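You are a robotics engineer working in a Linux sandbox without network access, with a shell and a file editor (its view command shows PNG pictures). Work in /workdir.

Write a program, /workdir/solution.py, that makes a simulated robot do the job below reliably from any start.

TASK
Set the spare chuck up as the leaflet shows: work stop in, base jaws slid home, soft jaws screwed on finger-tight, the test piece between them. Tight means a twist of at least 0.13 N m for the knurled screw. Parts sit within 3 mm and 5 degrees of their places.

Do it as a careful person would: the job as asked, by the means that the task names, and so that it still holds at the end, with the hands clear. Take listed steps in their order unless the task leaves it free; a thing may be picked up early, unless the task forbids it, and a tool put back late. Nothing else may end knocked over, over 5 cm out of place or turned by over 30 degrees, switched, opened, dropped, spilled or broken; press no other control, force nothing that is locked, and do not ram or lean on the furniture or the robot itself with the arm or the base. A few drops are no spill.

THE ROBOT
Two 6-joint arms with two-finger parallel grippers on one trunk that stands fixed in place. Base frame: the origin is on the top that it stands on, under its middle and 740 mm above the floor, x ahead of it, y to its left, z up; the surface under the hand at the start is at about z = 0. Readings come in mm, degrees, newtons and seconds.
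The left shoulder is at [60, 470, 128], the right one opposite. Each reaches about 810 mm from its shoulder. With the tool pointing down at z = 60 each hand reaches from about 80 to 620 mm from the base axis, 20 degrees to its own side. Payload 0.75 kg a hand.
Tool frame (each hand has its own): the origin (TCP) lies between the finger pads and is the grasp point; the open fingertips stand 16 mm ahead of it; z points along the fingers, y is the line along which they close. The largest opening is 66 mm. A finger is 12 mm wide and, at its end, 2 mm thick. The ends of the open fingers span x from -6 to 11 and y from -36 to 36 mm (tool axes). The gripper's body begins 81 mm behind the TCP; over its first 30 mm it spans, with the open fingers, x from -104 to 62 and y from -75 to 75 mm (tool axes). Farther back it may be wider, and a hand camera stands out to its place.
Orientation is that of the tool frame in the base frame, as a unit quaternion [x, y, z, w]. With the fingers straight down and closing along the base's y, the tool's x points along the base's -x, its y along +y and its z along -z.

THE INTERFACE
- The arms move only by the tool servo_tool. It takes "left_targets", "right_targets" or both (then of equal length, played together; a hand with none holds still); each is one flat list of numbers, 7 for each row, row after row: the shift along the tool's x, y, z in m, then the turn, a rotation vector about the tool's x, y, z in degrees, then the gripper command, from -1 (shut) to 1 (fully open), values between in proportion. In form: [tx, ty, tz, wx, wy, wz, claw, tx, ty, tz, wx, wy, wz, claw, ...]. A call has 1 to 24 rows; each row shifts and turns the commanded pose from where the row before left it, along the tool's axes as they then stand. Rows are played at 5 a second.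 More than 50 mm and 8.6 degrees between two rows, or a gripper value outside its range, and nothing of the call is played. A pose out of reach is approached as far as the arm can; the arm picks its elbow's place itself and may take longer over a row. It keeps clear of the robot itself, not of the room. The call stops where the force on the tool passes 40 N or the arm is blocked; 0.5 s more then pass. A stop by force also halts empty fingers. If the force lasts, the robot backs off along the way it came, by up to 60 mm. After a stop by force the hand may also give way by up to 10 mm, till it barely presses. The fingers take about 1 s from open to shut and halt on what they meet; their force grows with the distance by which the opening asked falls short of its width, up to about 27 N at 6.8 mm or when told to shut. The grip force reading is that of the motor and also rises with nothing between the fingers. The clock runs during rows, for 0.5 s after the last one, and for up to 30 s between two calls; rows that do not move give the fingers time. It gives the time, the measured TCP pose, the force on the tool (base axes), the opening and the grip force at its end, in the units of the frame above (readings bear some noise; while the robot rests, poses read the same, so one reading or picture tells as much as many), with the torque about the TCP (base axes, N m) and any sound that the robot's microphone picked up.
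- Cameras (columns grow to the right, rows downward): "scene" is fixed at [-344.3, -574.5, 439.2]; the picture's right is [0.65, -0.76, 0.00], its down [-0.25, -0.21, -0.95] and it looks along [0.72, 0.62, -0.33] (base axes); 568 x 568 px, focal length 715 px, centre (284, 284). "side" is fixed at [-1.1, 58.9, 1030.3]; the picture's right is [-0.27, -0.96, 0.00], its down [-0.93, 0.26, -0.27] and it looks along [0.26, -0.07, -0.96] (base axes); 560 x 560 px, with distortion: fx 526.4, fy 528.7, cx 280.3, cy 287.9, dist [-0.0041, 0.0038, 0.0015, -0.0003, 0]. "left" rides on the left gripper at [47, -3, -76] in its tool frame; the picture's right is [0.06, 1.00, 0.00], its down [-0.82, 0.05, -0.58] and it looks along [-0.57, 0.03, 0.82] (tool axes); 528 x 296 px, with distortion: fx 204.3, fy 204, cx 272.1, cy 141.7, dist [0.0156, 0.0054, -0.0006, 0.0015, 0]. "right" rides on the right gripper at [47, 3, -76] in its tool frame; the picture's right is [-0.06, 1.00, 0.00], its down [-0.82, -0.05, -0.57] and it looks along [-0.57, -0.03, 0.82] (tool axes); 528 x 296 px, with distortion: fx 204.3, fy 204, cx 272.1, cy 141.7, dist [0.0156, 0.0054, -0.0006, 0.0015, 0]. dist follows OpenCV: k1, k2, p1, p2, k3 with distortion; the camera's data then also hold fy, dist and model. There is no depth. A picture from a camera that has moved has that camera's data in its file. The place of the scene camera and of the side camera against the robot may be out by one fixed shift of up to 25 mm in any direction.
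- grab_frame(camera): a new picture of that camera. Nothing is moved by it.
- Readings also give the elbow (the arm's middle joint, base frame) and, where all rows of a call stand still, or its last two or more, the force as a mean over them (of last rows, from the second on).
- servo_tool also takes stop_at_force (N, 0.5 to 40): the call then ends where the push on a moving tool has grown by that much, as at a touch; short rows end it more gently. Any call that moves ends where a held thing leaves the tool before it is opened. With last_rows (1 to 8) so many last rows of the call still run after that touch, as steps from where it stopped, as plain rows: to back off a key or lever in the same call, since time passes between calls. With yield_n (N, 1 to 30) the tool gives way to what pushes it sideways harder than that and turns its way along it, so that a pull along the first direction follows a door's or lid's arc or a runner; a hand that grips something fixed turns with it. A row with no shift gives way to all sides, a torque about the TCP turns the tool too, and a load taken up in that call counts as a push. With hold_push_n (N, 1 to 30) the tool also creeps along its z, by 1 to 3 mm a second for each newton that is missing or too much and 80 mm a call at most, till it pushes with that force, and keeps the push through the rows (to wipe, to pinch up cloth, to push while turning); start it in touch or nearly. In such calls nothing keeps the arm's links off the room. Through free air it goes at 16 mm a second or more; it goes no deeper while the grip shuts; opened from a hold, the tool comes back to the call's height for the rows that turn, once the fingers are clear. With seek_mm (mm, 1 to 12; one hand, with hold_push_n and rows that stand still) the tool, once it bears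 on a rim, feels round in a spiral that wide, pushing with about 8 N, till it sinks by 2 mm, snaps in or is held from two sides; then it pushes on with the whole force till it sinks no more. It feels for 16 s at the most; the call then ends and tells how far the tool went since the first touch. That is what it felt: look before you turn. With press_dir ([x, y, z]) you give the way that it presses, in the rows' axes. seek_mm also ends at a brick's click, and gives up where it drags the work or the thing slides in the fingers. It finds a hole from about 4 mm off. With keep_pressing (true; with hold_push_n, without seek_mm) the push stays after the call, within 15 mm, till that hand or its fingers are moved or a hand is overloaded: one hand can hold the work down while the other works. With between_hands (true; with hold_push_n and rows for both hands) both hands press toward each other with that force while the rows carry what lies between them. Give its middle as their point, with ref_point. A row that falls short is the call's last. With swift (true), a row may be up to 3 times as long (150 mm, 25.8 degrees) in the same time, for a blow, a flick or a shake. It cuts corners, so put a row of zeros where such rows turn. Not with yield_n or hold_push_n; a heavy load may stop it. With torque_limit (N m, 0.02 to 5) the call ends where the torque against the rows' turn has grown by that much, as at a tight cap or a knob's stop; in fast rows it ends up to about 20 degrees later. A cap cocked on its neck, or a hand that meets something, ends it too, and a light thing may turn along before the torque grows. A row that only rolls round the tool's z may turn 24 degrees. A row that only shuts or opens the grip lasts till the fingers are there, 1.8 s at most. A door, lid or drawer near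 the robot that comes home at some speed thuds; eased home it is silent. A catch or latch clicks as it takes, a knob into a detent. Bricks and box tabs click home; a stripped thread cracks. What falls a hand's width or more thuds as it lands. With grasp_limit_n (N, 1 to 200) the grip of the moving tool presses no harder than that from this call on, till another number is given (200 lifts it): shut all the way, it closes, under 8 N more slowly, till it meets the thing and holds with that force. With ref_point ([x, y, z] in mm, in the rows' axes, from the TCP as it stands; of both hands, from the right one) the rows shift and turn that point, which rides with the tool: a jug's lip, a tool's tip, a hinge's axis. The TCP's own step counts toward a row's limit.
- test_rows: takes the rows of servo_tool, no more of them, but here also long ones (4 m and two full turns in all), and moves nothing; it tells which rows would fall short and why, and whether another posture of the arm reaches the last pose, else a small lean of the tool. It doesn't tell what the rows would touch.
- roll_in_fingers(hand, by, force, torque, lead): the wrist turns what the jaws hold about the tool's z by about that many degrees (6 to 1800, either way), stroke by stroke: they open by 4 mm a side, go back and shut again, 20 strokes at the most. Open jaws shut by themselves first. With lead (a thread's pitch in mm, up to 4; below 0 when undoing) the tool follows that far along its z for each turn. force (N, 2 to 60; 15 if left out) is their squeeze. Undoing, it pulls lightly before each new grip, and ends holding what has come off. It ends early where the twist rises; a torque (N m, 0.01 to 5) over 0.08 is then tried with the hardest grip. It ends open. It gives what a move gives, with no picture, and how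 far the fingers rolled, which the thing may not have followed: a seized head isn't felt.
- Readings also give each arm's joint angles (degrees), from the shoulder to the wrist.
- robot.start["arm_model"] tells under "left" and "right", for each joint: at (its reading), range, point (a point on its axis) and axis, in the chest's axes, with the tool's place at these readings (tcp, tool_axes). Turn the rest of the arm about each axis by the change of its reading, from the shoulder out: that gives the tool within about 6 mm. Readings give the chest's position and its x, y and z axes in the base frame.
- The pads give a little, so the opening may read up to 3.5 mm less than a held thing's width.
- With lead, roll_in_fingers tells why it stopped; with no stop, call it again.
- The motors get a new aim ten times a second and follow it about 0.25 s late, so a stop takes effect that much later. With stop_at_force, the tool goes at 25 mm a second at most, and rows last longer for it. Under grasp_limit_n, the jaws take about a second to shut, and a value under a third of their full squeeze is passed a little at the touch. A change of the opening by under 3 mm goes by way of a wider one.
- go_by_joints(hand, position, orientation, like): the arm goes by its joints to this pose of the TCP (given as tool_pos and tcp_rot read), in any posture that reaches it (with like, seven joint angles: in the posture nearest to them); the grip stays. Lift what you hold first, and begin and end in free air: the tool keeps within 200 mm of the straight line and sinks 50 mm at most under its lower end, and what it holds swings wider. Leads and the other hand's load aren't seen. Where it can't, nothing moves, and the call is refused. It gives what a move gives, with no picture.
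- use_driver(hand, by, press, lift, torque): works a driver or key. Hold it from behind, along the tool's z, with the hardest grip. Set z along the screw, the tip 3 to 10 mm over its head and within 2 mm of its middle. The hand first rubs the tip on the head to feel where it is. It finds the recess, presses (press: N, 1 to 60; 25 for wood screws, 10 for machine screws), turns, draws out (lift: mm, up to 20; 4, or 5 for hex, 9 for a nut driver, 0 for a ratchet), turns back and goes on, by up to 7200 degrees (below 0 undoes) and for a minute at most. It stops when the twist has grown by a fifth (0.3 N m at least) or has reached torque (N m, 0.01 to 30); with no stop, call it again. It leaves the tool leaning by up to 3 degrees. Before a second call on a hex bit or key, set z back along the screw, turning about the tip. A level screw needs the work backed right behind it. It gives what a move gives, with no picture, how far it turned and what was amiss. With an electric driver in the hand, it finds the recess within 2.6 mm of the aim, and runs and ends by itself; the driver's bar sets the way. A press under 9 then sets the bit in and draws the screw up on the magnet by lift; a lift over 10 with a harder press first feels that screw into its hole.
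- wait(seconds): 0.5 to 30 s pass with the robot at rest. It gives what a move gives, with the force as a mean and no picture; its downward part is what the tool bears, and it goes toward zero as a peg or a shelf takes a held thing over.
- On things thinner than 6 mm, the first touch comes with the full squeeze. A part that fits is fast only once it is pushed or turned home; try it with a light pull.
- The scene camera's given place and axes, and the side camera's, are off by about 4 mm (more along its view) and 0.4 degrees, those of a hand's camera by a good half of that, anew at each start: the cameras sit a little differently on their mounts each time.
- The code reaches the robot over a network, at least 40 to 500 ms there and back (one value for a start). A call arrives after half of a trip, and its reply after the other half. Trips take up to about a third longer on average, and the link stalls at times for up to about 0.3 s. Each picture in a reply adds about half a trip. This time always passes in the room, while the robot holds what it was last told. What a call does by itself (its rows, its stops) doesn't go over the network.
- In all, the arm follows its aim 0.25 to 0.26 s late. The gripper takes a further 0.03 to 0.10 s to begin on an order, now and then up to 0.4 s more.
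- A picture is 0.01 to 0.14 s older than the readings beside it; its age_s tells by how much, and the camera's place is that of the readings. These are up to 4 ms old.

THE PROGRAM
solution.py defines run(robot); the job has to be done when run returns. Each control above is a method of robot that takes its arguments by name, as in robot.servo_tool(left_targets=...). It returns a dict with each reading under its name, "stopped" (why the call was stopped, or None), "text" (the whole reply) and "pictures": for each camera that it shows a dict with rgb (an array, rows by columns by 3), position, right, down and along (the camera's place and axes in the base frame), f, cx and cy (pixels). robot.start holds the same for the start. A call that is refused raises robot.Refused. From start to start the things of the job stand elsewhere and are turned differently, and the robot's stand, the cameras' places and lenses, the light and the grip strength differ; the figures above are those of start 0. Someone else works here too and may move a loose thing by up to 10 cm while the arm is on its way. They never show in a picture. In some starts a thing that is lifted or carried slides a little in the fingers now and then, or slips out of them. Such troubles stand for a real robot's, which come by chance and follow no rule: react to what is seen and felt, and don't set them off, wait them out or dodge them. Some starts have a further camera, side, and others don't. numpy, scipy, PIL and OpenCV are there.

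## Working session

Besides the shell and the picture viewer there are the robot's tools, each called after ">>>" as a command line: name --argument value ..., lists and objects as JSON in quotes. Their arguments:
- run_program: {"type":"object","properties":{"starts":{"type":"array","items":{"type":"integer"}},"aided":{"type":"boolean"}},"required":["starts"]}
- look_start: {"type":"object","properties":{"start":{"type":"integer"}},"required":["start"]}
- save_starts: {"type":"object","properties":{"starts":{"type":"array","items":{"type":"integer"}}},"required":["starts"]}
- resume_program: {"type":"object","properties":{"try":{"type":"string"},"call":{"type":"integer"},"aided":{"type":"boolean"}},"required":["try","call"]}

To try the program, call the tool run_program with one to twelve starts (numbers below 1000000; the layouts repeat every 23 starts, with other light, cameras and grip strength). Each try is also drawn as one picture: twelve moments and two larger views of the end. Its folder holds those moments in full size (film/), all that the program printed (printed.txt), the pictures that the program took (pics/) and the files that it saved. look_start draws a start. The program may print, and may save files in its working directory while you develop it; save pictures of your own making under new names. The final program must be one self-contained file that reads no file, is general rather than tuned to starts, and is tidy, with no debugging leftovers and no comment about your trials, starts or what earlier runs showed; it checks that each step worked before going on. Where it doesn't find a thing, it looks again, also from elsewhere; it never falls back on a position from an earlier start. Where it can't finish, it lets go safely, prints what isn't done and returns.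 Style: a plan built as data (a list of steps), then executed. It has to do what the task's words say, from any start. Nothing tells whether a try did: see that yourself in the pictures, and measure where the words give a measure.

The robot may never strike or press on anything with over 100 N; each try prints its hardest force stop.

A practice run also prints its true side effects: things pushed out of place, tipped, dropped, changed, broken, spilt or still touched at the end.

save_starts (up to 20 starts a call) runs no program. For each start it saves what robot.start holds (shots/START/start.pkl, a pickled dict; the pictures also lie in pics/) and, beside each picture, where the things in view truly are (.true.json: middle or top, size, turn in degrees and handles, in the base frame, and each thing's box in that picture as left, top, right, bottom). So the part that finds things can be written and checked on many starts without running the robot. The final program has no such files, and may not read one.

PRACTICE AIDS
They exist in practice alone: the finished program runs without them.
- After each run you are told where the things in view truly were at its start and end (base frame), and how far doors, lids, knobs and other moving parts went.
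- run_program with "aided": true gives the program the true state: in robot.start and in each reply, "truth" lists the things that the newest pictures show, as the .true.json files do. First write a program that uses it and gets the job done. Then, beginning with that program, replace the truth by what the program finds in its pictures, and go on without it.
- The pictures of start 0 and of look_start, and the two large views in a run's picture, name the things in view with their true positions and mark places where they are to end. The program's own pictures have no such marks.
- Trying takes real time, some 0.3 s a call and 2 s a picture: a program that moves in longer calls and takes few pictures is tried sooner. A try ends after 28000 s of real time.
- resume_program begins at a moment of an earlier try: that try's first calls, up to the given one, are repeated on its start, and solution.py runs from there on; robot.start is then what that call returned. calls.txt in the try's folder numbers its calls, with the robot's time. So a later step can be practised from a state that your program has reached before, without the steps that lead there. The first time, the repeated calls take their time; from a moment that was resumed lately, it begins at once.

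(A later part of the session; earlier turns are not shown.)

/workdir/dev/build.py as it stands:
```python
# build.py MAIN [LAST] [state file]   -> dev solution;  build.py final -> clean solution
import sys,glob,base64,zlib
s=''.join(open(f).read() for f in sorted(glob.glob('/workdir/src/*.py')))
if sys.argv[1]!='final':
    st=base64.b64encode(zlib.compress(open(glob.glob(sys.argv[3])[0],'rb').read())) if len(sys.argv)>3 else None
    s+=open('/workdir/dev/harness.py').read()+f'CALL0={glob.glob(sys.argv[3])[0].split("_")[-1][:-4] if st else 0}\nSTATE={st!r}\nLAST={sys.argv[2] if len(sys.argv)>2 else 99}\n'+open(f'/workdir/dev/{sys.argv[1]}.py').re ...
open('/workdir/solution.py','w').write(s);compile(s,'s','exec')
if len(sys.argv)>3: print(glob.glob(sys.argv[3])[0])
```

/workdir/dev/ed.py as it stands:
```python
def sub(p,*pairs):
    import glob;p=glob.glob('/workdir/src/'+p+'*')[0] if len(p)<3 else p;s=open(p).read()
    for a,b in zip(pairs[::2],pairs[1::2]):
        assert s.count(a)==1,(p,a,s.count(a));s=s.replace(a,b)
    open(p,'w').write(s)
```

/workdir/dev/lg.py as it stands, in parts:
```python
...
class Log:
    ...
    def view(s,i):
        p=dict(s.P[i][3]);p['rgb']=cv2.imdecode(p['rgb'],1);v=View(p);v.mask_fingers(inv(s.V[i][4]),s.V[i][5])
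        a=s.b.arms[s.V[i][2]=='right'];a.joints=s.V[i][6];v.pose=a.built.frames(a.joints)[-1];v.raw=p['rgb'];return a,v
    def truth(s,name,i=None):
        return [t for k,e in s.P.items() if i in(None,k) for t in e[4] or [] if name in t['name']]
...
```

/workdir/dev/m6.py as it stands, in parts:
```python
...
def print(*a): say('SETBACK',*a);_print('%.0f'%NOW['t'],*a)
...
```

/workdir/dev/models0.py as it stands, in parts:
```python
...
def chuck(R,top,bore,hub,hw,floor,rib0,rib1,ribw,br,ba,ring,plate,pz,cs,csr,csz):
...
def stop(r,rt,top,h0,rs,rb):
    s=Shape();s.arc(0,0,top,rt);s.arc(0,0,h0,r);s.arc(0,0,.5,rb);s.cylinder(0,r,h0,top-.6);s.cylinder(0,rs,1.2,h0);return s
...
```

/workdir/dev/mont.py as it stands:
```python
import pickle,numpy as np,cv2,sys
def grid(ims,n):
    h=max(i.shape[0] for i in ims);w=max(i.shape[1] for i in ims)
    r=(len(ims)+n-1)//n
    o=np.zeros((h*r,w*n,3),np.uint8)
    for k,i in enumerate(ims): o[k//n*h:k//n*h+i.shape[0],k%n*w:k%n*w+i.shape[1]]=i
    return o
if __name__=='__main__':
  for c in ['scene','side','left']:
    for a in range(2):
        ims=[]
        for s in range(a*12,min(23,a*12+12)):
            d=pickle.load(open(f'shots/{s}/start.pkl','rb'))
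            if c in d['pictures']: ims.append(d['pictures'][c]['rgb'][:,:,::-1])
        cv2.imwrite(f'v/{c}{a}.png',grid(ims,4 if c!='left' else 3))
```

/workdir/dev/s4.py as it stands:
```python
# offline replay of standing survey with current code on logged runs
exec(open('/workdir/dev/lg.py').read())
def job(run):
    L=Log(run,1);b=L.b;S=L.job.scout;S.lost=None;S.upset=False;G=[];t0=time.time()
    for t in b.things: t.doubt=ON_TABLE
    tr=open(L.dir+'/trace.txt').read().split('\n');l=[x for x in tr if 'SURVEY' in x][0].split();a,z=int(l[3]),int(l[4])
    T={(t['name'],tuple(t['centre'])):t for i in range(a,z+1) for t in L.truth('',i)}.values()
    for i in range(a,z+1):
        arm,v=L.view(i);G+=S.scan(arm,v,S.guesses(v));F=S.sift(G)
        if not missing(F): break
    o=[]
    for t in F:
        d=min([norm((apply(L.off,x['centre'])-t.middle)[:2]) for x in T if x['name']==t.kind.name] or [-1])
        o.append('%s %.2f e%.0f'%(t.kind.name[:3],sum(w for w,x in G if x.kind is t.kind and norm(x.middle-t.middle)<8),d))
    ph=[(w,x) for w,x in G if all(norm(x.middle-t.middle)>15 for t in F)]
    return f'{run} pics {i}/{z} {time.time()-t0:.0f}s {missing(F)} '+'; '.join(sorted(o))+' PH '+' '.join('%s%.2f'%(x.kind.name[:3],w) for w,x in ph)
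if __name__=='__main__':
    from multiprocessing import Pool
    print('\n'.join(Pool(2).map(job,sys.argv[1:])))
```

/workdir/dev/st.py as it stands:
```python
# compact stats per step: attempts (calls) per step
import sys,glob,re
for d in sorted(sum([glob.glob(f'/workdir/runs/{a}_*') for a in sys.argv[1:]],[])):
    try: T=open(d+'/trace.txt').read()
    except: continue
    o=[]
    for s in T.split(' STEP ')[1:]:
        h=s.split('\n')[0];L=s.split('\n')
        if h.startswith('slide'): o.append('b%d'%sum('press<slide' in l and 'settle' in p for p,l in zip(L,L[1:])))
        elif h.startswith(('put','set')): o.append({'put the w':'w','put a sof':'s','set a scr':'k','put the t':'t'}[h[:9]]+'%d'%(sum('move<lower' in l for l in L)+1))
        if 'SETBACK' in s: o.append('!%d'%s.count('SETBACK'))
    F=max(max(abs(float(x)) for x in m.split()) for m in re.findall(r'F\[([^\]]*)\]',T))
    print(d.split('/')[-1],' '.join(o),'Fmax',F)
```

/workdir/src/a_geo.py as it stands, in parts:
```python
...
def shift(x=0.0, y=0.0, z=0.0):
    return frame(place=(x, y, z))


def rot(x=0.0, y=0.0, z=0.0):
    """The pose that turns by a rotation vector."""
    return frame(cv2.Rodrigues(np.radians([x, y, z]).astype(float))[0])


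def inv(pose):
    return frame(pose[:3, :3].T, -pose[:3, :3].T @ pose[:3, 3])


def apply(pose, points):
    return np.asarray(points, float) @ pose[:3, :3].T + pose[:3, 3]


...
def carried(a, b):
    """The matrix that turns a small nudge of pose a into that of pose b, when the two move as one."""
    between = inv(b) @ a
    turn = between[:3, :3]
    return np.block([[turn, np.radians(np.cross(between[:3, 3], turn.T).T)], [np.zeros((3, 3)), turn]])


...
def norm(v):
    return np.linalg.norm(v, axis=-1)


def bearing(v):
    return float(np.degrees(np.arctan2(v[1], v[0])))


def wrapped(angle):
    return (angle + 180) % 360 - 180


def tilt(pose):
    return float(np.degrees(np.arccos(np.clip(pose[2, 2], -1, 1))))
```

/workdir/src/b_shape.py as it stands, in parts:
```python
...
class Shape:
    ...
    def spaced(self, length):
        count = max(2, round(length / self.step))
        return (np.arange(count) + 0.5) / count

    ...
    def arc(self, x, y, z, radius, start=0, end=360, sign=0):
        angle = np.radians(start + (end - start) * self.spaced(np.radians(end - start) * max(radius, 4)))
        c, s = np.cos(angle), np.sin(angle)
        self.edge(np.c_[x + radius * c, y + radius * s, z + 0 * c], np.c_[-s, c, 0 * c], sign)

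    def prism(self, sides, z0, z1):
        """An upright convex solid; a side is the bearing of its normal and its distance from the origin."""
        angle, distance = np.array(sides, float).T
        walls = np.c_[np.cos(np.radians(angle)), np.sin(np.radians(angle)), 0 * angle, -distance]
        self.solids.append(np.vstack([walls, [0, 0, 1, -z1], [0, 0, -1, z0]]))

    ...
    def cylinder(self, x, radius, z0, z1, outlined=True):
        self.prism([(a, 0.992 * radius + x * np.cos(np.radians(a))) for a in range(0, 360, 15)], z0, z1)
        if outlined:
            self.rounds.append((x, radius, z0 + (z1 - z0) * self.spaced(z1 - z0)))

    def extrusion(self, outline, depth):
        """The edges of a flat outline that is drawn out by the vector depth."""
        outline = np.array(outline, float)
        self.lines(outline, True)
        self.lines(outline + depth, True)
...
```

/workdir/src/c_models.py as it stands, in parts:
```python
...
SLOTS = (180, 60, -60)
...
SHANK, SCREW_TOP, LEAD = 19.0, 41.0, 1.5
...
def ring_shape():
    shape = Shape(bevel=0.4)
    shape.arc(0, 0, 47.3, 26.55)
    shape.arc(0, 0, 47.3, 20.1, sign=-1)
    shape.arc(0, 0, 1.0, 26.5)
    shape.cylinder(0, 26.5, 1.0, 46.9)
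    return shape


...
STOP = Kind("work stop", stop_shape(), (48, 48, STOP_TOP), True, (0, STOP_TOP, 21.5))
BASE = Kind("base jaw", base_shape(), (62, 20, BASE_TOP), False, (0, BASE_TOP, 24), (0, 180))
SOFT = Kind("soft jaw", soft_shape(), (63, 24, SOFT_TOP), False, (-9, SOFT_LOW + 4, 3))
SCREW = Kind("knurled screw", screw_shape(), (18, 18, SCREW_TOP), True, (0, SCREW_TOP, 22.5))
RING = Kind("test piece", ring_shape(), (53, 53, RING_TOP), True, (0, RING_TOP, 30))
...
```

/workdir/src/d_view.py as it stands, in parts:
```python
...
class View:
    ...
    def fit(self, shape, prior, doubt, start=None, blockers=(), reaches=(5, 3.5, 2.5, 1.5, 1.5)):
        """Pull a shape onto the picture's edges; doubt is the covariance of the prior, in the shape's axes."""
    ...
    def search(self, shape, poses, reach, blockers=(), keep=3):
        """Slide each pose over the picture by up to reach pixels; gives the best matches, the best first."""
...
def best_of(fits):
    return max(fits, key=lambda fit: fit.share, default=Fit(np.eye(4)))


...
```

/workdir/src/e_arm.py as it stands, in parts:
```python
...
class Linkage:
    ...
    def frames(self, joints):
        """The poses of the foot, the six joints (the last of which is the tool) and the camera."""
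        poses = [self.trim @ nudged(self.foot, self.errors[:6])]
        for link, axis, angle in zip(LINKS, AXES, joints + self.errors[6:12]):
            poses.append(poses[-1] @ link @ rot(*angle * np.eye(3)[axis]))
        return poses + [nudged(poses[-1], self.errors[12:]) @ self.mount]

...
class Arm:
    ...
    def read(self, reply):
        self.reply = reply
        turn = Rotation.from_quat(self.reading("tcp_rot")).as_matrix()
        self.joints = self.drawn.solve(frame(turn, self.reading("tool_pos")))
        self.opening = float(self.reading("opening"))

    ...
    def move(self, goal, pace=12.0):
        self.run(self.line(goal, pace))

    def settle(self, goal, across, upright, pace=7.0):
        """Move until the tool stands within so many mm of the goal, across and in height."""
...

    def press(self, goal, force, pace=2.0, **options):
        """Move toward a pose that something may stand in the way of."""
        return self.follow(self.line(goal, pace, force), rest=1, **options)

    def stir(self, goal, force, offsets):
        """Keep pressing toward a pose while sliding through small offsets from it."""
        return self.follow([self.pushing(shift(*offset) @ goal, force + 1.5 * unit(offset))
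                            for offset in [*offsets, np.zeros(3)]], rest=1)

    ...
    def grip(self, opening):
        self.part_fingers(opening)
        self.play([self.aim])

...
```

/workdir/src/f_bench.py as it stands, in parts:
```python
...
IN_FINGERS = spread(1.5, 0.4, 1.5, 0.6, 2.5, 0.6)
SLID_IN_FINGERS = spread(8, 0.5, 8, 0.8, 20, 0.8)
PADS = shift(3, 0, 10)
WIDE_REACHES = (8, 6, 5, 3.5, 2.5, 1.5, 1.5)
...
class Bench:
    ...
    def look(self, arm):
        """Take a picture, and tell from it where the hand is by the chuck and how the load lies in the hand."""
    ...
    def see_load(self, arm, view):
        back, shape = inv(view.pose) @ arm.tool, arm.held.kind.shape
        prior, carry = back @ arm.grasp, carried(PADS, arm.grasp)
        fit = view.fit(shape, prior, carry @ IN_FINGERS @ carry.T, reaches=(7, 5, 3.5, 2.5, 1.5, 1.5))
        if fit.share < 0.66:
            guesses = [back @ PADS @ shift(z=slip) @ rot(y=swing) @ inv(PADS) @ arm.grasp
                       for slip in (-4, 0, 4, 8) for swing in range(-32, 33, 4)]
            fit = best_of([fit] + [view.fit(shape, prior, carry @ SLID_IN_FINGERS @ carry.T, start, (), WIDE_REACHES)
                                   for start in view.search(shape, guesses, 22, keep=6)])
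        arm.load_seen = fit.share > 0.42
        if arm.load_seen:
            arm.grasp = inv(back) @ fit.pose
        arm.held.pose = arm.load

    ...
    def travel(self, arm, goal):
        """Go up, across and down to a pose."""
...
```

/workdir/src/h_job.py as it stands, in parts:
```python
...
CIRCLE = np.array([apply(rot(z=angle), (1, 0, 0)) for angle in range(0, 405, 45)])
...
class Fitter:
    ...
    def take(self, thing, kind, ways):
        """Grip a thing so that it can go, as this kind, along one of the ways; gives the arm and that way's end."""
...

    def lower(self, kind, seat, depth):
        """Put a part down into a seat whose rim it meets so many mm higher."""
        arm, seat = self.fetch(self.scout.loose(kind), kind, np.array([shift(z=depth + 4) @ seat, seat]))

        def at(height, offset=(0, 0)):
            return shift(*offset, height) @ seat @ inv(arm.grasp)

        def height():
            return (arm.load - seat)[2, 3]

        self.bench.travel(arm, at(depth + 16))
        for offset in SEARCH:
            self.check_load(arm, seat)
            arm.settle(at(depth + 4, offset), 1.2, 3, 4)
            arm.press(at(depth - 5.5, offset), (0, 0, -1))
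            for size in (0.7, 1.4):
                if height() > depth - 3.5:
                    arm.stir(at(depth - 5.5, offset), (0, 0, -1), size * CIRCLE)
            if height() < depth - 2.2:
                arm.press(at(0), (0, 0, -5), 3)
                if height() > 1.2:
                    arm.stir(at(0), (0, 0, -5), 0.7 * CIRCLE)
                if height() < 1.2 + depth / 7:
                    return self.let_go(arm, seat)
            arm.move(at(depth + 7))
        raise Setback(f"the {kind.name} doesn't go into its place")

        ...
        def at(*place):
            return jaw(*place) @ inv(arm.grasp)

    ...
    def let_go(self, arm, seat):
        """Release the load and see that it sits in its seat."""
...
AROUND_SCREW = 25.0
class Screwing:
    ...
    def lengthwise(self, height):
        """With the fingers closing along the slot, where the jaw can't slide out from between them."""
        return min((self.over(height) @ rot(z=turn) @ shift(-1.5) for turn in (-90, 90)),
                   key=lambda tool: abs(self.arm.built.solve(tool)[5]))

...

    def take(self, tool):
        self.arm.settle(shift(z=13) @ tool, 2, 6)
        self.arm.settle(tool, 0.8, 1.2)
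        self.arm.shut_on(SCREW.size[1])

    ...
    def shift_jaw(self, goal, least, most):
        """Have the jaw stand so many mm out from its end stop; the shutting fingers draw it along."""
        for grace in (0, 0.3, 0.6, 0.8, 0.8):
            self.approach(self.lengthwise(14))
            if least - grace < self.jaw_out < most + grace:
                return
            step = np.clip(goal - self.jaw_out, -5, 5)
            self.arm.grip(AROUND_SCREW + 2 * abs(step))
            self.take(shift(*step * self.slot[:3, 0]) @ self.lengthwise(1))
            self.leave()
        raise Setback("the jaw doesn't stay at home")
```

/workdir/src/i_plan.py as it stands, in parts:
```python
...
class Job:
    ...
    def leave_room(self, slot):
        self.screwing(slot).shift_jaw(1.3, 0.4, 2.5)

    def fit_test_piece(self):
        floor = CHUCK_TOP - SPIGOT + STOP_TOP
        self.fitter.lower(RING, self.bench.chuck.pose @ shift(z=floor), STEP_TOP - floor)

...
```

```bash
cd /workdir && n=$(grep -n 'STEP put the test piece' runs/024_start34/trace.txt | head -1 | cut -d: -f1); sed -n "$n,+32p" runs/024_start34/trace.txt | cut -c1-170; python3 dev/st.py 020 022 024; cat dev/ov.py
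```

```text
1047 STEP put the test piece between the jaws
1047 PLAN test piece [53 53 48] left pitch 0 cost 14 slack 41 [-26 25 91 6 64 125] [-67 36 55 6 89 117] cpu 0.2
1053 498  travel<park 16 r [278.6 -398.1 232.2] o24.6 F[3 3 2]  
1058 499  travel<take 24 l [430.5 318.9 173.9] o65.9 F[-3 2 -2]  
1063 500  travel<take 17 l [493.1 274.9 77.5] o65.9 F[1 1 2]  
1063   pic 93 measure test piece 0.94/0.89 260 [1.9 -1.9 0.6 0.0 -0.0 0.0]
1064 502  move<settle 2 l [494.5 274.2 78.5] o65.9 F[-1 0 -2]  
1067 503  move<settle 6 l [494.5 276.5 49.5] o65.9 F[0 -1 2]  
1068 504  grip<shut_on 1 l [494.5 276.6 49.0] o53.6 F[-2 0 2]  
1070 505  move<pick 5 l [186.9 297.6 -66.8]t1.0 o53.6 F[0 0 -6]  
1075 506  travel<lower 19 l [0.9 -1.5 38.6]t0.4 o53.6 F[4 -7 -3]  
1075   pic 94 see_load test piece 0.95/0.91 250 [0.4 0.2 0.3 0.2 0.2 0.0]
1075   pic 94 look chuck 1.00/0.87 69 [-0.1 0.2 -0.3 -0.0 -0.0 -0.0]
1077 508  move<settle 4 l [0.2 -0.9 28.2]t0.4 o53.6 F[4 -8 -2]  
1079 509  move<settle 2 l [-0.3 0.2 29.8]t0.2 o53.6 F[3 -8 -3]  
1081 510  press<lower 6 l [0.3 0.2 27.1]t0.4 o53.6 F[2 -6 0]  
1084 511  stir<lower 11 l [2.3 0.7 25.9]t0.6 o53.4 F[4 -8 -0]  
1087 512  stir<lower 11 l [1.0 1.0 25.2]t0.2 o53.4 F[3 -6 -2]  
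1088 513  move<lower 2 l [-0.4 1.1 35.5]t0.1 o53.4 F[-2 7 -6]  
1088   pic 95 see_load test piece 0.79/0.68 208 [2.0 -0.2 1.7 -0.0 -1.9 0.0]
1088   pic 95 look chuck 1.00/0.87 70 [-0.0 -0.1 -0.1 -0.0 0.0 0.0]
1090 515  move<settle 3 l [0.5 0.1 32.3]t0.3 o53.4 F[-2 4 -5]  
1092 516  press<lower 7 l [3.4 0.9 21.8]t0.1 o53.4 F[3 -1 2]  
1095 517  press<lower 9 l [5.0 1.0 11.4]t1.1 o52.8 F[3 -3 11]  
1098 518  stir<lower 11 l [4.7 1.3 11.3]t1.5 o52.8 F[5 -4 7]  
1100 519  move<lower 3 l [0.1 2.5 34.0]t0.3 o52.8 F[-3 7 -6]  
1100   pic 96 see_load test piece 0.84/0.73 137 [-16.3 -0.3 1.1 -0.1 24.1 -0.1]
1100   pic 96 look chuck 1.00/0.88 71 [0.1 0.2 0.2 -0.0 0.0 0.0]
1102 521  move<settle 6 l [-0.9 -0.3 28.8]t0.6 o52.8 F[2 -7 -4]  
1105 522  press<lower 6 l [-1.8 1.0 17.4]t0.7 o52.8 F[1 2 -4]  
1107 523  press<lower 7 l [-2.2 -0.9 0.8]t0.5 o52.8 F[-2 -1 7]  
1108 524  ease<release 1 l [-2.2 -0.7 0.7]t0.5 o52.8 F[0 -0 0]  
1109 525  grip<release 1 l [298.0 -17.9 133.1] o60.8 F[1 -2 -0]  
020_start1 w1 b1 b1 b3 s1 s1 s1 k1 k1 k1 t2 Fmax 15.0
020_start11 w1 b2 b1 b1 s1 s2 s1 k1 k1 k1 t21 !6 Fmax 14.0
020_start13 w1 b1 b1 b7 !1 s1 s1 s1 k1 k1 k1 t1 Fmax 14.0
020_start2 w1 !1 b1 b1 b2 s1 s1 s1 k1 k1 k1 t1 Fmax 16.0
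020_start20 w1 b1 b1 b1 !1 s1 s1 !2 s1 !6 Fmax 14.0
020_start22 w1 b1 b1 b2 s1 s1 s1 k2 k1 k1 !1 t2 !1 Fmax 16.0
020_start3 w1 b1 b1 !3 b0 !6 Fmax 12.0
020_start6 w1 b1 b1 b1 s1 s1 s1 k1 k1 k1 t1 !1 Fmax 14.0
020_start8 w1 b2 b1 b1 s1 s1 s1 k1 k1 k1 t1 Fmax 14.0
020_start9 w1 b1 b1 b1 s1 !2 s1 s1 k1 k1 k1 t1 Fmax 15.0
022_start20 w1 b1 b1 b1 s1 s1 s1 k1 k1 k1 !1 t1 Fmax 20.0
022_start3 w1 !6 Fmax 8.0
024_start26 w1 b1 b1 b3 s1 s1 s1 k1 k1 k1 t5 !8 Fmax 19.0
024_start34 w1 b2 b1 b2 s1 !1 s1 s1 k1 k1 k1 t3 Fmax 16.0
# ov.py RUN scale cols pic[:crop|:a(uto)] ... : pictures with their fits drawn (best fit per name); suffix r = raw
import sys,glob,pickle,cv2,numpy as np,os
sys.path.insert(0,'/workdir/dev')
from mont import grid
if os.path.exists('/workdir/v/a.png'): os.remove('/workdir/v/a.png')
sc,n=float(sys.argv[2]),int(sys.argv[3]);ims=[];run=sys.argv[1];C={}
for a in sys.argv[4:]:
    if '/' in a: run,a=a.split('/')
    if run not in C: C[run]=pickle.load(open(glob.glob(f'/workdir/runs/{run.replace("s","_start")}'+('' if 's' in run else '*'))[0]+'/ev.pkl','rb'))
    EV=C[run]
    raw=a.endswith('r');a=a.rstrip('r');a,_,c=a.partition(':');a=int(a)
    p=[e for e in EV if e[0]=='pic' and e[1]==a]
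    if not p: continue
    im=cv2.imdecode(p[0][3]['rgb'],1)[:,:,::-1];g=np.log(.5)/np.log(max(.1,min(.5,np.median(im)/255)));im=cv2.resize((255*(im/255)**max(g,.6)).astype(np.uint8),None,fx=sc,fy=sc,interpolation=cv2.INTER_CUBIC)
    best={}
    for e in EV:
        if e[0]=='fit' and e[1]==a:
            k=(e[2],tuple((e[4][:3,3]/30).round()))
            if k not in best or e[3][1]>best[k][3][1]: best[k]=e
    for k,e in enumerate(best.values()):
        for q in ([] if raw else e[6]): cv2.circle(im,tuple(np.rint(((q+.5)*sc-.5)*16).astype(int)),6 if sc<2.5 else 12,[(0,0,255),(0,255,0),(255,0,255),(255,255,0)][k%4],-1,cv2.LINE_AA,4)
    if c:
        if c[0]=='a': m=np.mean([e for e in best.values() if e[2]!='chuck'][-1][6],0);w=int(c[1:] or 70);c=np.maximum([m[0]-w,m[1]-w,m[0]+w,m[1]+w],0)
        else: c=[int(x) for x in c.split(',')]
        im=im[int(c[1]*sc):int(c[3]*sc),int(c[0]*sc):int(c[2]*sc)].copy()
    cv2.putText(im,str(a),(4,16),0,.5,(0,255,255),1);ims.append(im)
cv2.imwrite('/workdir/v/a.png',grid(ims,n))
```

```bash
cd /workdir && cat > dev/q5.py <<'EOF'
# in-hand ring estimate vs truth
exec(open('/workdir/dev/lg.py').read())
for run in sys.argv[1:]:
    try: L=Log(run,20)
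    except Exception: continue
    C=inv(L.b.chuck.pose)
    for i in sorted(L.P):
        fs=[e for e in L.EV if e[0]=='fit' and e[1]==i and e[2]=='test piece']
        T=L.truth('test piece',i)
        if not fs or not T or T[0]['centre'][2]<100: continue
        f=max(fs,key=lambda e:e[3][1]);ch=[e for e in L.EV if e[0]=='fit' and e[1]==i and e[2]=='chuck']
        if not ch: continue
        P=inv(ch[0][3][0])@f[3][0];t=T[0];tc=apply(C@L.off,t['centre'])
        js=[norm(apply(C@L.off,x['centre'])[:2]) for x in L.truth('soft jaw',i)]
        print(run,i,'sh %.2f'%f[3][1],'est',apply(P,(0,0,24)),'ax',np.degrees(P[:2,2]),'true',tc,t['foot_top_z'],t.get('tilt'),'soft r',np.array(js))
EOF
python3 dev/q5.py 024s26 024s34 020s1 020s2 020s6 020s8 020s9 020s13 020s22 022s20 | head -60; python3 dev/ov.py 024s26 1.6 2 78:110,20,440,296 80:110,20,440,296 83:110,20,440,296 024s34/96:110,20,440,296
```

```text
024s26 78 sh 0.92 est [ -0.1  -0.1 153.7] ax [ 0.1 -0.2] true [ -1.  -0. 153.] [128.0, 177.0] 0 soft r [59.  57.8 57.8]
024s26 79 sh 0.94 est [ -1.8   2.5 139.5] ax [ 1.4 -1.5] true [ -3.   2. 138.] [113.0, 164.0] 2 soft r [59.  57.8 57.8]
024s26 80 sh 0.76 est [ -0.    1.6 143. ] ax [ 1.2 -0.2] true [ -9.   1. 142.] [101.0, 182.0] 33 soft r [67.  58.7 57.8]
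024s26 81 sh 0.78 est [  1.1   0.3 144.1] ax [ 0.1 -0. ] true [-11.  -0. 144.] [102.0, 187.0] 40 soft r [67.  58.7 57.8]
024s26 82 sh 0.74 est [  0.6   0.3 139.6] ax [-1.2  0.3] true [-13.   1. 145.] [101.0, 189.0] 51 soft r [67.  58.7 57.8]
024s26 83 sh 0.25 est [ -0.2   1.9 109.4] ax [-0.   0.1] true [-13.  -1. 113.] [75.0, 150.0] 90 soft r [68.  60.  60.9]
024s26 84 sh 0.26 est [ -0.1   1.7 109.5] ax [0.1 0. ] true [-13.  -1. 113.] [75.0, 150.0] 90 soft r [68.  60.  60.9]
024s26 108 sh 0.56 est [-76.9 -80.9  28. ] ax [ 3.7 -1.6] true [-13.  -1. 113.] [75.0, 150.0] 90 soft r [68.  60.  60.9]
024s26 109 sh 0.58 est [-70.4 -81.6  26.7] ax [7.7 1.6] true [-13.  -1. 113.] [75.0, 150.0] 90 soft r [68.  60.  60.9]
024s34 94 sh 0.95 est [  1.5  -1.8 149.1] ax [ 0.3 -0.5] true [  1.  -2. 148.] [124.0, 172.0] 0 soft r [59.  58.7 57.8]
024s34 95 sh 0.79 est [  0.7   0.7 146.7] ax [-1.9 -0.1] true [ -3.   1. 144.] [116.0, 171.0] 6 soft r [60.  58.7 57.8]
024s34 96 sh 0.84 est [ -6.7   1.9 142.5] ax [23.4 -0.3] true [ -9.   2. 143.] [103.0, 184.0] 33 soft r [68.  58.7 57.8]
024s34 97 sh 0.98 est [ -2.5  -0.6 110.1] ax [-0.1  0. ] true [ -3.  -0. 110.] [86.0, 134.0] 0 soft r [68.  58.7 57.8]
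020s1 79 sh 0.78 est [ -2.1   0.3 144.5] ax [ 1.6 -0.2] true [ -1.   0. 143.] [118.0, 168.0] 2 soft r [58.  58.7 58.7]
020s1 80 sh 0.77 est [ -0.    2.1 142.3] ax [-1.9 -0.9] true [  1.   2. 141.] [116.0, 166.0] 2 soft r [58.  58.7 58.7]
020s1 81 sh 0.82 est [  0.   -1.2 110.8] ax [-0. -0.] true [  1.  -1. 110.] [86.0, 134.0] 0 soft r [58.  58.7 60. ]
020s2 87 sh 0.75 est [ -1.2   0.  151. ] ax [ 0.4 -0.4] true [ -1.   0. 149.] [125.0, 174.0] 0 soft r [58.  59.2 57.8]
020s2 88 sh 0.69 est [ -2.6  -0.4 110.6] ax [ 0.1 -0.1] true [ -2.   0. 110.] [86.0, 134.0] 0 soft r [60.  61.4 63.6]
020s6 76 sh 0.61 est [ -2.5  -0.5 151.7] ax [-0.1  0.3] true [ -2.  -0. 150.] [126.0, 174.0] 1 soft r [59.2 59.  59.2]
020s6 77 sh 0.51 est [  0.8  -0.4 110.5] ax [-0.1 -0. ] true [  1.  -0. 110.] [86.0, 134.0] 0 soft r [59.2 59.  59.2]
020s8 86 sh 0.65 est [ -0.1  -0.3 150.7] ax [ 0.4 -0.2] true [ -0.   0. 149.] [125.0, 173.0] 0 soft r [57.8 58.  60. ]
020s8 87 sh 0.65 est [ -0.    1.4 110.7] ax [-0.1  0.1] true [ -0.   2. 110.] [86.0, 134.0] 0 soft r [60.  59.  60.9]
020s9 82 sh 0.67 est [  0.2   0.5 155.9] ax [-0.3 -0. ] true [ -0.   1. 155.] [131.0, 179.0] 0 soft r [58.7 59.  58.7]
020s9 83 sh 0.62 est [ -0.8  -0.7 111. ] ax [0.1 0.1] true [ -1.   0. 110.] [86.0, 134.0] 0 soft r [60.9 62.  58.7]
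020s13 85 sh 0.82 est [ -2.6   0.9 152.4] ax [ 0.8 -0.2] true [ -2.   1. 151.] [127.0, 175.0] 1 soft r [59.  57.8 60. ]
020s13 86 sh 0.80 est [  0.6  -0.9 111. ] ax [ 0.1 -0. ] true [  1.  -1. 110.] [86.0, 134.0] 0 soft r [59.  60.  62.3]
020s22 94 sh 0.71 est [ -0.1   1.1 148. ] ax [ 0.7 -0.3] true [  1.   1. 146.] [122.0, 171.0] 1 soft r [58.  57.8 57.8]
020s22 95 sh 0.63 est [  0.3   1.  144.8] ax [-3.2  0.2] true [  1.   1. 143.] [117.0, 169.0] 3 soft r [58.  58.7 60. ]
020s22 96 sh 0.62 est [  1.4  -0.7 110.7] ax [-0.  0.] true [  2.   0. 110.] [86.0, 134.0] 0 soft r [59.  59.5 61.4]
022s20 77 sh 0.83 est [  0.8   0.6 154.7] ax [ 0.1 -0.2] true [  1.   1. 153.] [129.0, 177.0] 0 soft r [58.  57.8 58.7]
022s20 78 sh 0.86 est [ -0.8  -0.2 110.3] ax [ 0.2 -0.1] true [  0.  -0. 110.] [86.0, 134.0] 0 soft r [58.  62.3 60.9]
```

View /workdir/v/a.png

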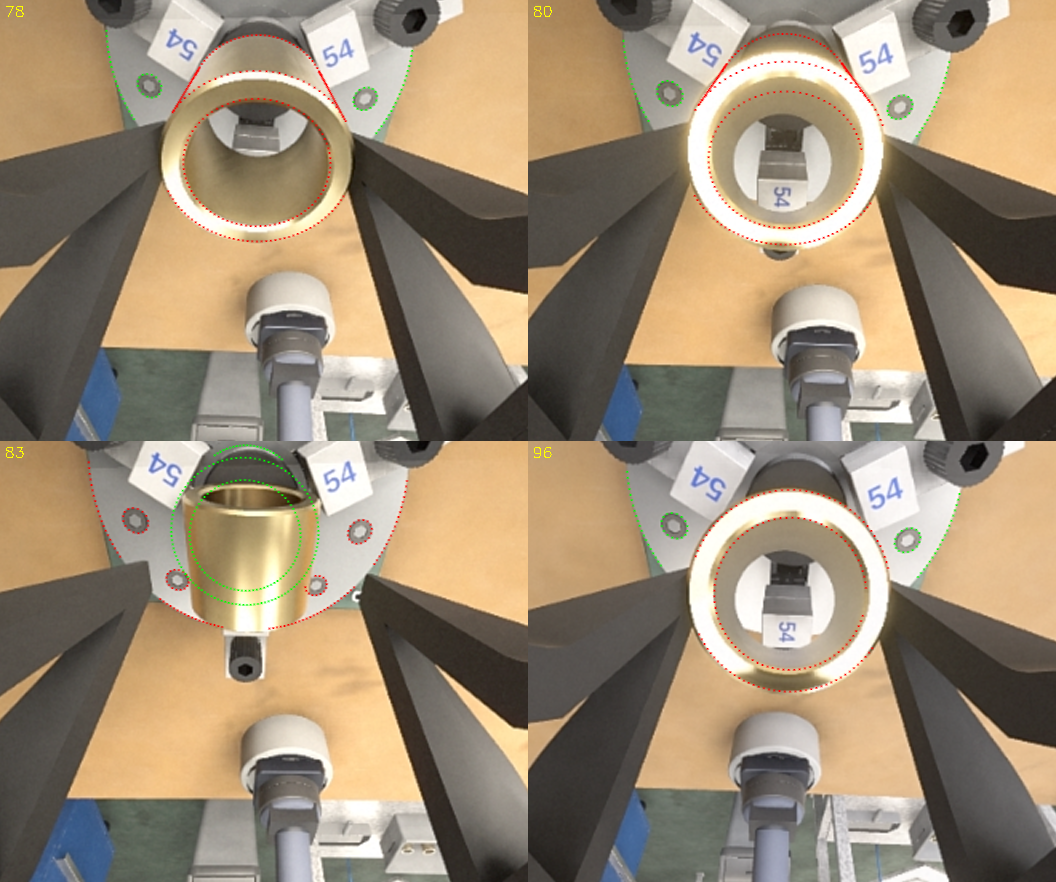

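```bash
cd /workdir; cat > dev/q6.py <<'EOF'
# measured jaw radius vs truth over time
exec(open('/workdir/dev/lg.py').read())
import re
E=[]
for run in sys.argv[1:]:
    try: L=Log(run,20)
    except Exception: continue
    C=inv(L.b.chuck.pose);step={};cur=''
    for l in open(L.dir+'/trace.txt'):
        if ' STEP ' in l: cur=l.split()[2][0].upper()
        m=re.search(r' pic (\d+) measure knurled',l)
        if m: step[int(m[1])]=cur
    out={0:[],1:[],2:[]}
    for i in sorted(step):
        fs=[e for e in L.EV if e[0]=='fit' and e[1]==i and e[2]=='knurled screw']
        f=max(fs,key=lambda e:e[3][1]);h=apply(C@f[7]@f[3][0],(0,0,SCREW_TOP-4))
        if h[2]<90: continue
        k=int(np.argmin([abs(wrapped(bearing(h)-s)) for s in SLOTS]));R=rot(z=-SLOTS[k]);tr=[]
        for nm,d in (('base jaw',0),('soft jaw',2.5),('knurled',-3)):
            for t in L.truth(nm,i):
                p=apply(R@C@L.off,t['centre'])
                if abs(p[1])<6 and 40<p[0]<90: tr.append(p[0]+d)
        if not tr: continue
        m=apply(R,h)[0]-3;E.append((step[i],k,m-np.mean(tr),np.mean(tr)))
        if step[i] in 'SLB' or step[i]=='T': out[k].append('%s%.1f/%.1f'%(step[i],m-60,np.mean(tr)-60))
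        else: out[k].append('%.0f'%(np.mean(tr)-60))
    for k in out: print(run,k,' '.join(out[k]))
for s in 'SRTLB':
    for k in range(3):
        e=np.array([x[2:] for x in E if x[:2]==(s,k)]);print(s,k,len(e),'bias %.2f sd %.2f min true %.1f'%(e[:,0].mean(),e[:,0].std(),e[:,1].min()),end=' | ')
    print()
EOF
python3 dev/q6.py 024s26 024s34 020s1 020s2 020s6 020s8 020s9 020s11 020s13 020s22 022s20
```

```text
024s26 0 S0.8/1.2 1 -0 0 0 0 T0.8/0.2 T1.7/1.2 L1.5/1.2
024s26 1 S0.8/0.3 0 -0 -0 0 0 T0.1/0.2 T0.4/0.3 L0.6/0.3
024s26 2 S0.8/1.2 1 1 1 1 0 T0.6/0.3 T0.5/0.0 L0.9/0.6
024s34 0 S0.4/-0.2 -0 1 -0 -0 -0 T0.4/-0.2 T0.3/-0.2 L0.1/-0.2 L1.3/1.2 B10.3/10.2 B5.9/5.8 B2.4/2.2 B0.2/0.2
024s34 1 S1.0/0.9 1 1 1 1 1 T0.8/0.9 T0.2/0.3 L0.9/0.9 B1.4/1.4 B0.3/0.3
024s34 2 S0.5/0.9 1 -0 0 0 0 T0.6/0.3 T0.9/0.3 L1.2/0.6 B1.8/1.4 B1.1/0.8
020s1 0 S0.3/0.2 0 -0 -0 -0 0 T0.5/0.2 T1.6/1.2 L0.6/0.8 B0.6/0.8
020s1 1 S0.8/0.2 0 0 1 1 1 T0.9/1.2 T1.0/1.4 L1.5/1.4 B1.9/1.6 B0.4/0.3
020s1 2 S0.7/-0.0 -0 -0 0 1 1 T1.2/1.4 T1.0/0.9 L1.8/1.4 B2.6/2.6 B0.0/0.0
020s2 0 S0.2/0.2 0 -0 -0 -0 0 T0.7/0.2 T1.5/1.2 L1.0/0.8 B2.6/2.8 B1.0/0.8
020s2 1 S0.5/0.3 0 1 0 0 0 T0.6/0.3 T0.4/0.3 L0.4/0.3 L1.9/1.5 B4.7/4.2 B0.7/0.5
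020s2 2 S1.8/1.2 1 1 0 0 0 T0.2/0.3 T0.3/0.2 L0.5/0.3 B5.7/5.7 B1.5/1.5
020s6 0 S0.8/0.2 0 -0 0 1 2 T1.4/1.8 T1.3/1.2 L1.6/1.8 B1.5/1.8 B0.4/0.8
020s6 1 S1.7/0.9 1 1 1 1 2 T2.4/2.4 T2.1/1.8 L3.6/3.3 L1.5/1.5 B1.6/1.5 B0.1/0.0
020s6 2 S1.5/1.4 1 1 1 0 0 T0.7/0.3 T1.5/1.1 L1.6/1.5 B1.6/1.5 B0.2/0.0
020s8 0 S0.6/-0.2 -0 -0 -0 -0 0 T0.4/0.2 T1.0/0.8 L1.1/0.8 B1.2/1.2 B-0.0/-0.2
020s8 1 S-1.1/0.7 1 0 0 0 -0 T0.1/-0.0 T0.2/0.3 L0.5/0.3 B3.0/2.7 B0.8/0.5
020s8 2 S1.4/1.2 1 1 1 1 1 T0.2/0.6 T-0.2/0.2 L-0.0/0.2 L1.7/1.8 B2.5/2.8 B0.6/0.9
020s9 0 S0.3/-0.2 -0 -0 0 0 0 T0.3/0.2 T0.3/0.2 L0.2/0.2 L1.5/1.8 B4.4/4.2 B0.3/0.2
020s9 1 S0.9/0.2 0 0 0 1 1 T1.2/1.2 T3.0/2.6 L3.9/3.9 L1.7/1.4 B3.4/3.6 B0.6/0.3
020s9 2 S1.2/0.7 1 1 1 2 1 T1.6/1.4 T2.7/2.6 L2.7/2.6 L1.4/1.4 B1.4/1.4 B0.4/0.3
020s11 0 S0.9/0.2 0 -0 0 0 -0 T0.1/-0.2 T0.1/-0.2 L0.2/0.2 L1.5/1.8
020s11 1 S2.0/1.5 2 2 2 2 2 T2.4/2.4 T2.0/1.8 L2.2/2.0
020s11 2 S1.5/0.9 1 1 2 2 4 T3.7/3.6 T1.3/1.5 L0.1/0.0 L0.6/0.9
020s13 0 S0.6/0.2 0 -0 -0 -0 2 T2.0/1.8 T3.5/2.8 L2.1/1.8 B1.9/1.8 B1.5/1.2
020s13 1 S2.0/3.0 3 3 2 2 2 T1.3/1.5 T0.3/0.3 L0.3/0.3 L1.0/0.6 B2.7/2.7 B0.4/0.3
020s13 2 S1.9/1.9 2 2 2 2 2 T1.4/1.5 T0.7/0.9 L2.5/2.6 B4.8/4.8 B0.1/0.2
020s22 0 S0.2/0.2 0 -0 -0 0 0 T0.4/0.2 T0.1/-0.2 L0.2/0.2 L0.3/0.2 B1.8/1.8 B-0.1/0.2
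020s22 1 S0.5/0.3 0 0 0 1 2 T1.8/1.5 T1.3/1.1 L0.8/0.3 B4.5/4.2 B1.4/1.5
020s22 2 S-0.2/0.3 0 0 -0 -0 0 T0.5/0.3 T0.7/0.3 L0.4/0.3 L0.6/0.3 B2.0/1.9 B1.7/1.4 B1.3/1.4
022s20 0 S0.3/0.2 0 0 1 1 2 T1.5/1.8 T0.3/0.2 L0.3/0.2 L0.4/0.2 B0.8/0.8
022s20 1 S0.3/-0.3 -0 0 0 0 0 T0.3/0.2 T1.2/1.4 T0.5/0.3 T1.2/1.4 L0.7/0.3 B4.9/4.8 B0.5/0.3
022s20 2 S0.5/0.5 0 0 -0 0 1 T1.3/0.8 T1.2/0.6 L1.6/1.4 B3.8/3.6 B0.1/0.3
S 0 11 bias 0.33 sd 0.34 min true 59.8 | S 1 11 bias 0.14 sd 0.76 min true 59.7 | S 2 11 bias 0.12 sd 0.44 min true 60.0 | 
R 0 55 bias 0.09 sd 0.20 min true 59.8 | R 1 55 bias -0.05 sd 0.23 min true 59.7 | R 2 55 bias 0.10 sd 0.43 min true 60.0 | 
T 0 22 bias 0.27 sd 0.27 min true 59.8 | T 1 24 bias 0.03 sd 0.19 min true 60.0 | T 2 22 bias 0.14 sd 0.29 min true 60.0 | 
L 0 16 bias 0.06 sd 0.21 min true 59.8 | L 1 15 bias 0.20 sd 0.15 min true 60.3 | L 2 15 bias 0.11 sd 0.23 min true 60.0 | 
B 0 18 bias -0.00 sd 0.22 min true 59.8 | B 1 18 bias 0.14 sd 0.15 min true 60.0 | B 2 19 bias 0.04 sd 0.20 min true 60.0 | 
```

```bash
cd /workdir && python3 - <<'EOF'
exec(open('dev/ed.py').read())
sub('c','''    shape.cylinder(0, 26.5, 1.0, 46.9)
''','''    shape.arc(0, 0, 1.0, 19.9)
    shape.flank(0, 26.5, 1.0, 46.9)
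    for a in range(0, 360, 30):
        shape.prism([(a - 7.5, 26.3), (a + 7.5, 26.3), (a + 105, 0.4), (a + 180, -20.2), (a - 105, 0.4)], 1.0, 46.9)
''')
sub('b','''        if outlined:
            self.rounds.append((x, radius, z0 + (z1 - z0) * self.spaced(z1 - z0)))
''','''        if outlined:
            self.flank(x, radius, z0, z1)

    def flank(self, x, radius, z0, z1):
        """A round wall, whose outline depends on where it is seen from."""
        self.rounds.append((x, radius, z0 + (z1 - z0) * self.spaced(z1 - z0)))
''')
EOF
cat > dev/q7.py <<'EOF'
# replay see_load: near fit vs wide fit vs truth
exec(open('/workdir/dev/lg.py').read())
import re
K={k.name:k for k in (STOP,BASE,SOFT,SCREW,RING)}
def job(run):
    L=Log(run,1);o=[]
    for l in open(L.dir+'/trace.txt'):
        m=re.search(r' pic (\d+) see_load ([a-z ]+) \d',l)
        if not m: continue
        i,k=int(m[1]),K[m[2]];arm,view=L.view(i);arm.built.mount=L.V[i][4]
        e=[e for e in L.EV if e[0]=='fit' and e[1]==i and e[2]==k.name][0];prior=e[4];back=inv(arm.built.mount)
        back=inv(arm.built.frames(arm.joints)[-1])@arm.tool;grasp=inv(back)@prior;carry=carried(PADS,grasp);shape=k.shape;t=time.time()
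        near=view.fit(shape, prior, carry @ IN_FINGERS @ carry.T, reaches=(7, 5, 3.5, 2.5, 1.5, 1.5))
        guesses = [back @ PADS @ shift(z=slip) @ rot(y=swing) @ inv(PADS) @ grasp for slip in (-4, 0, 4, 8) for swing in range(-48, 49, 4)]
        wide = best_of([view.fit(shape, prior, carry @ SLID_IN_FINGERS @ carry.T, start, (), WIDE_REACHES) for start in view.search(shape, guesses, 22, keep=6)])
        T=L.truth(k.name,i);c=apply(e[7]@prior,(0,0,k.size[2]/2));T=min(T,key=lambda t:norm(apply(L.off,t['centre'])-c)) if T else None
        def d(f): return '%.2f/%.2f t%.0f e%.1f'%(f.share,f.weakest,tilt(e[7]@f.pose),norm((apply(e[7]@f.pose,(0,0,20.5 if k is BASE else k.size[2]/2))-apply(L.off,T['centre']))) if T else -1)
        o.append((k.name,near.share,wide.share,f'{run} {i} {k.name[:4]} near {d(near)} wide {d(wide)} true t{T and T["tilt"]} {time.time()-t:.1f}s'))
    return o
if __name__=='__main__':
    from multiprocessing import Pool
    R=sum(Pool(2).map(job,sys.argv[1:]),[])
    for n in K:
        r=np.array([x[1:3] for x in R if x[0]==n]);print(n,len(r),np.percentile(100*r[:,0],[0,10,50]),np.percentile(100*(r[:,1]-r[:,0]),[50,90,100]))
    for x in R:
        if x[2]-x[1]>0.035: print(x[3])
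EOF
time python3 dev/q7.py 024s26 024s34 020s1 020s2 020s6 020s8 020s9 020s11 020s13 020s22 022s20
```

```text
work stop 11 [78.6 81.8 88.4] [0.  0.8 0.8]
base jaw 98 [37.3 60.9 75. ] [ 0.4  3.  24.7]
soft jaw 34 [23.2 63.7 83.6] [ 0.   1.8 72. ]
knurled screw 34 [74.8 78.5 85.2] [0.  1.2 2.4]
test piece 40 [51.9 72.  84.7] [ 0.3 17.7 39.3]
024s26 80 test near 0.69/0.59 t1 e9.4 wide 0.91/0.88 t32 e1.2 true t33 0.8s
024s26 81 test near 0.70/0.58 t0 e12.2 wide 0.83/0.75 t40 e2.0 true t40 0.7s
024s26 82 test near 0.68/0.60 t1 e14.5 wide 0.91/0.88 t50 e2.2 true t51 0.8s
024s34 34 base near 0.64/0.59 t9 e1.0 wide 0.72/0.67 t10 e0.9 true t9 0.7s
024s34 42 base near 0.40/0.25 t11 e2.0 wide 0.64/0.59 t14 e1.9 true t14 0.5s
024s34 95 test near 0.74/0.64 t1 e4.4 wide 0.92/0.80 t6 e1.6 true t6 1.1s
024s34 96 test near 0.52/0.35 t1 e9.8 wide 0.91/0.85 t33 e1.6 true t33 0.9s
020s1 30 base near 0.62/0.55 t9 e1.3 wide 0.68/0.58 t10 e1.4 true t10 0.7s
020s1 32 base near 0.65/0.57 t14 e1.1 wide 0.70/0.57 t14 e1.2 true t15 0.7s
020s1 37 soft near 0.77/0.71 t1 e1.1 wide 0.81/0.71 t1 e0.9 true t1 0.4s
020s1 79 test near 0.72/0.64 t3 e3.2 wide 0.93/0.87 t1 e1.3 true t2 0.8s
020s2 39 base near 0.37/0.22 t7 e1.7 wide 0.62/0.57 t15 e0.9 true t15 0.9s
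020s2 44 soft near 0.23/0.15 t0 e20.3 wide 0.95/0.88 t0 e0.8 true t0 0.5s
020s6 28 base near 0.65/0.50 t4 e1.4 wide 0.69/0.52 t4 e1.7 true t5 1.1s
020s6 76 test near 0.77/0.65 t1 e0.9 wide 0.82/0.77 t0 e1.2 true t1 1.1s
020s9 21 base near 0.69/0.62 t1 e1.1 wide 0.75/0.70 t0 e1.4 true t0 0.9s
020s11 33 base near 0.69/0.61 t8 e1.4 wide 0.73/0.64 t8 e1.5 true t8 0.7s
020s13 85 test near 0.87/0.80 t2 e0.5 wide 0.97/0.91 t1 e1.2 true t1 0.8s
020s22 39 base near 0.46/0.26 t10 e0.9 wide 0.68/0.64 t14 e1.8 true t14 0.6s
020s22 41 base near 0.40/0.26 t10 e1.4 wide 0.63/0.54 t13 e0.4 true t13 0.6s
020s22 95 test near 0.79/0.74 t2 e0.7 wide 0.89/0.81 t4 e1.5 true t3 0.7s
real	1m17.108s
user	2m31.943s
sys	0m0.675s
```

```bash
cd /workdir && python3 - <<'EOF'
exec(open('dev/ed.py').read())
sub('f','''        fit = view.fit(shape, prior, carry @ IN_FINGERS @ carry.T, reaches=(7, 5, 3.5, 2.5, 1.5, 1.5))
        if fit.share < 0.66:
            guesses = [back @ PADS @ shift(z=slip) @ rot(y=swing) @ inv(PADS) @ arm.grasp
                       for slip in (-4, 0, 4, 8) for swing in range(-32, 33, 4)]
            fit = best_of([fit] + [view.fit(shape, prior, carry @ SLID_IN_FINGERS @ carry.T, start, (), WIDE_REACHES)
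                                   for start in view.search(shape, guesses, 22, keep=6)])
''','''        stayed = view.fit(shape, prior, carry @ IN_FINGERS @ carry.T, reaches=(7, 5, 3.5, 2.5, 1.5, 1.5))
        guesses = [back @ PADS @ shift(z=slip) @ rot(y=swing) @ inv(PADS) @ arm.grasp
                   for slip in (-4, 0, 4, 8) for swing in range(-48, 49, 4)]
        slid = best_of(view.fit(shape, prior, carry @ SLID_IN_FINGERS @ carry.T, start, (), WIDE_REACHES)
                       for start in view.search(shape, guesses, 22, keep=6))
        fit = slid if slid.share > stayed.share + 0.04 else stayed
''')
sub('h','''    def lower(self, kind, seat, depth):
        """Put a part down into a seat whose rim it meets so many mm higher."""
''','''    def lower(self, kind, seat, depth, snug=True):
        """Put a part down into a seat whose rim it meets so many mm higher; a snug one is stirred and pressed in."""
''',
'''            arm.settle(at(depth + 4, offset), 1.2, 3, 4)
            arm.press(at(depth - 5.5, offset), (0, 0, -1))
            for size in (0.7, 1.4):
                if height() > depth - 3.5:
                    arm.stir(at(depth - 5.5, offset), (0, 0, -1), size * CIRCLE)
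            if height() < depth - 2.2:
                arm.press(at(0), (0, 0, -5), 3)
                if height() > 1.2:
                    arm.stir(at(0), (0, 0, -5), 0.7 * CIRCLE)
                if height() < 1.2 + depth / 7:
                    return self.let_go(arm, seat)
            arm.move(at(depth + 7))
''','''            if work_in(offset) if snug else sink_in():
                return self.let_go(arm, seat)
            arm.move(at(depth + 7))
''',
'''        self.bench.travel(arm, at(depth + 16))
''','''        def work_in(offset):
            arm.settle(at(depth + 4, offset), 1.2, 3, 4)
            arm.press(at(depth - 5.5, offset), (0, 0, -1))
            for size in (0.7, 1.4):
                if height() > depth - 3.5:
                    arm.stir(at(depth - 5.5, offset), (0, 0, -1), size * CIRCLE)
            if height() < depth - 2.2:
                arm.press(at(0), (0, 0, -5), 3)
                if height() > 1.2:
                    arm.stir(at(0), (0, 0, -5), 0.7 * CIRCLE)
            return height() < 1.2 + depth / 7

        def sink_in():
            arm.settle(at(depth + 7), 1.2, 3, 4)
            arm.press(at(depth - 5.5))
            self.bench.look(arm)
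            if height() < depth - 2.5 and tilt(arm.load) < 4:
                arm.press(at(-3), pace=3)
            return height() < 3

        self.bench.travel(arm, at(depth + 16))
''',
'''    def take(self, tool):
        self.arm.settle(shift(z=13) @ tool, 2, 6)
''','''    def take(self, tool, out=0.5, most=1.0):
        """Shut the fingers on the screw, so that they draw its jaw a little toward so many mm out from its end stop."""
        tool = shift(*np.clip(out - self.jaw_out, -most, most) * self.slot[:3, 0]) @ tool
        self.arm.settle(shift(z=13) @ tool, 2, 6)
''',
'''        """Have the jaw stand so many mm out from its end stop; the shutting fingers draw it along."""
        for grace in (0, 0.3, 0.6, 0.8, 0.8):
''','''        """Have the jaw stand so many mm out from its end stop."""
        for grace in (0, 0.1, 0.2, 0.4, 0.8, 1):
''',
'''            step = np.clip(goal - self.jaw_out, -5, 5)
            self.arm.grip(AROUND_SCREW + 2 * abs(step))
            self.take(shift(*step * self.slot[:3, 0]) @ self.lengthwise(1))
''','''            self.arm.grip(AROUND_SCREW + 2 * min(abs(goal - self.jaw_out), 5))
            self.take(self.lengthwise(1), goal, 5)
''')
sub('e','def press(self, goal, force, pace=2.0','def press(self, goal, force=(0, 0, 0), pace=2.0')
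sub('i','shift_jaw(1.3, 0.4, 2.5)','shift_jaw(2, 1.5, 2.7)','STEP_TOP - floor)','STEP_TOP - floor, snug=False)')
EOF
awk 'length>120{print FILENAME": "FNR}' src/*.py; ls runs/024_start26 | grep -E 'state_1[1-9]' | tr '\n' ' '; python3 dev/s4.py 020s1 020s8 020s13 022s20 024s26 024s34 | grep -oE '^[^[]*\[[^]]*\]|tes[ 0-9.e]*' | tr '\n' ' '; python3 dev/build.py m1 99 'runs/024_start26/state_13_*'
```

```text
state_11_260.bin state_12_297.bin state_13_321.bin state_14_323.bin state_15_364.bin state_16_386.bin state_17_388.bin state_18_433.bin state_19_459.bin 020s1 pics 16/16 37s [] tes 1.11 e2 020s8 pics 14/24 29s [] tes 0.54 e1 020s13 pics 11/11 20s [] tes 0.59 e3 022s20 pics 15/15 34s [] tes 1.30 e2 tes0.00 024s26 pics 15/15 34s [] tes 0.74 e2 024s34 pics 26/26 68s [] tes 1.00 e2 runs/024_start26/state_13_321.bin
```

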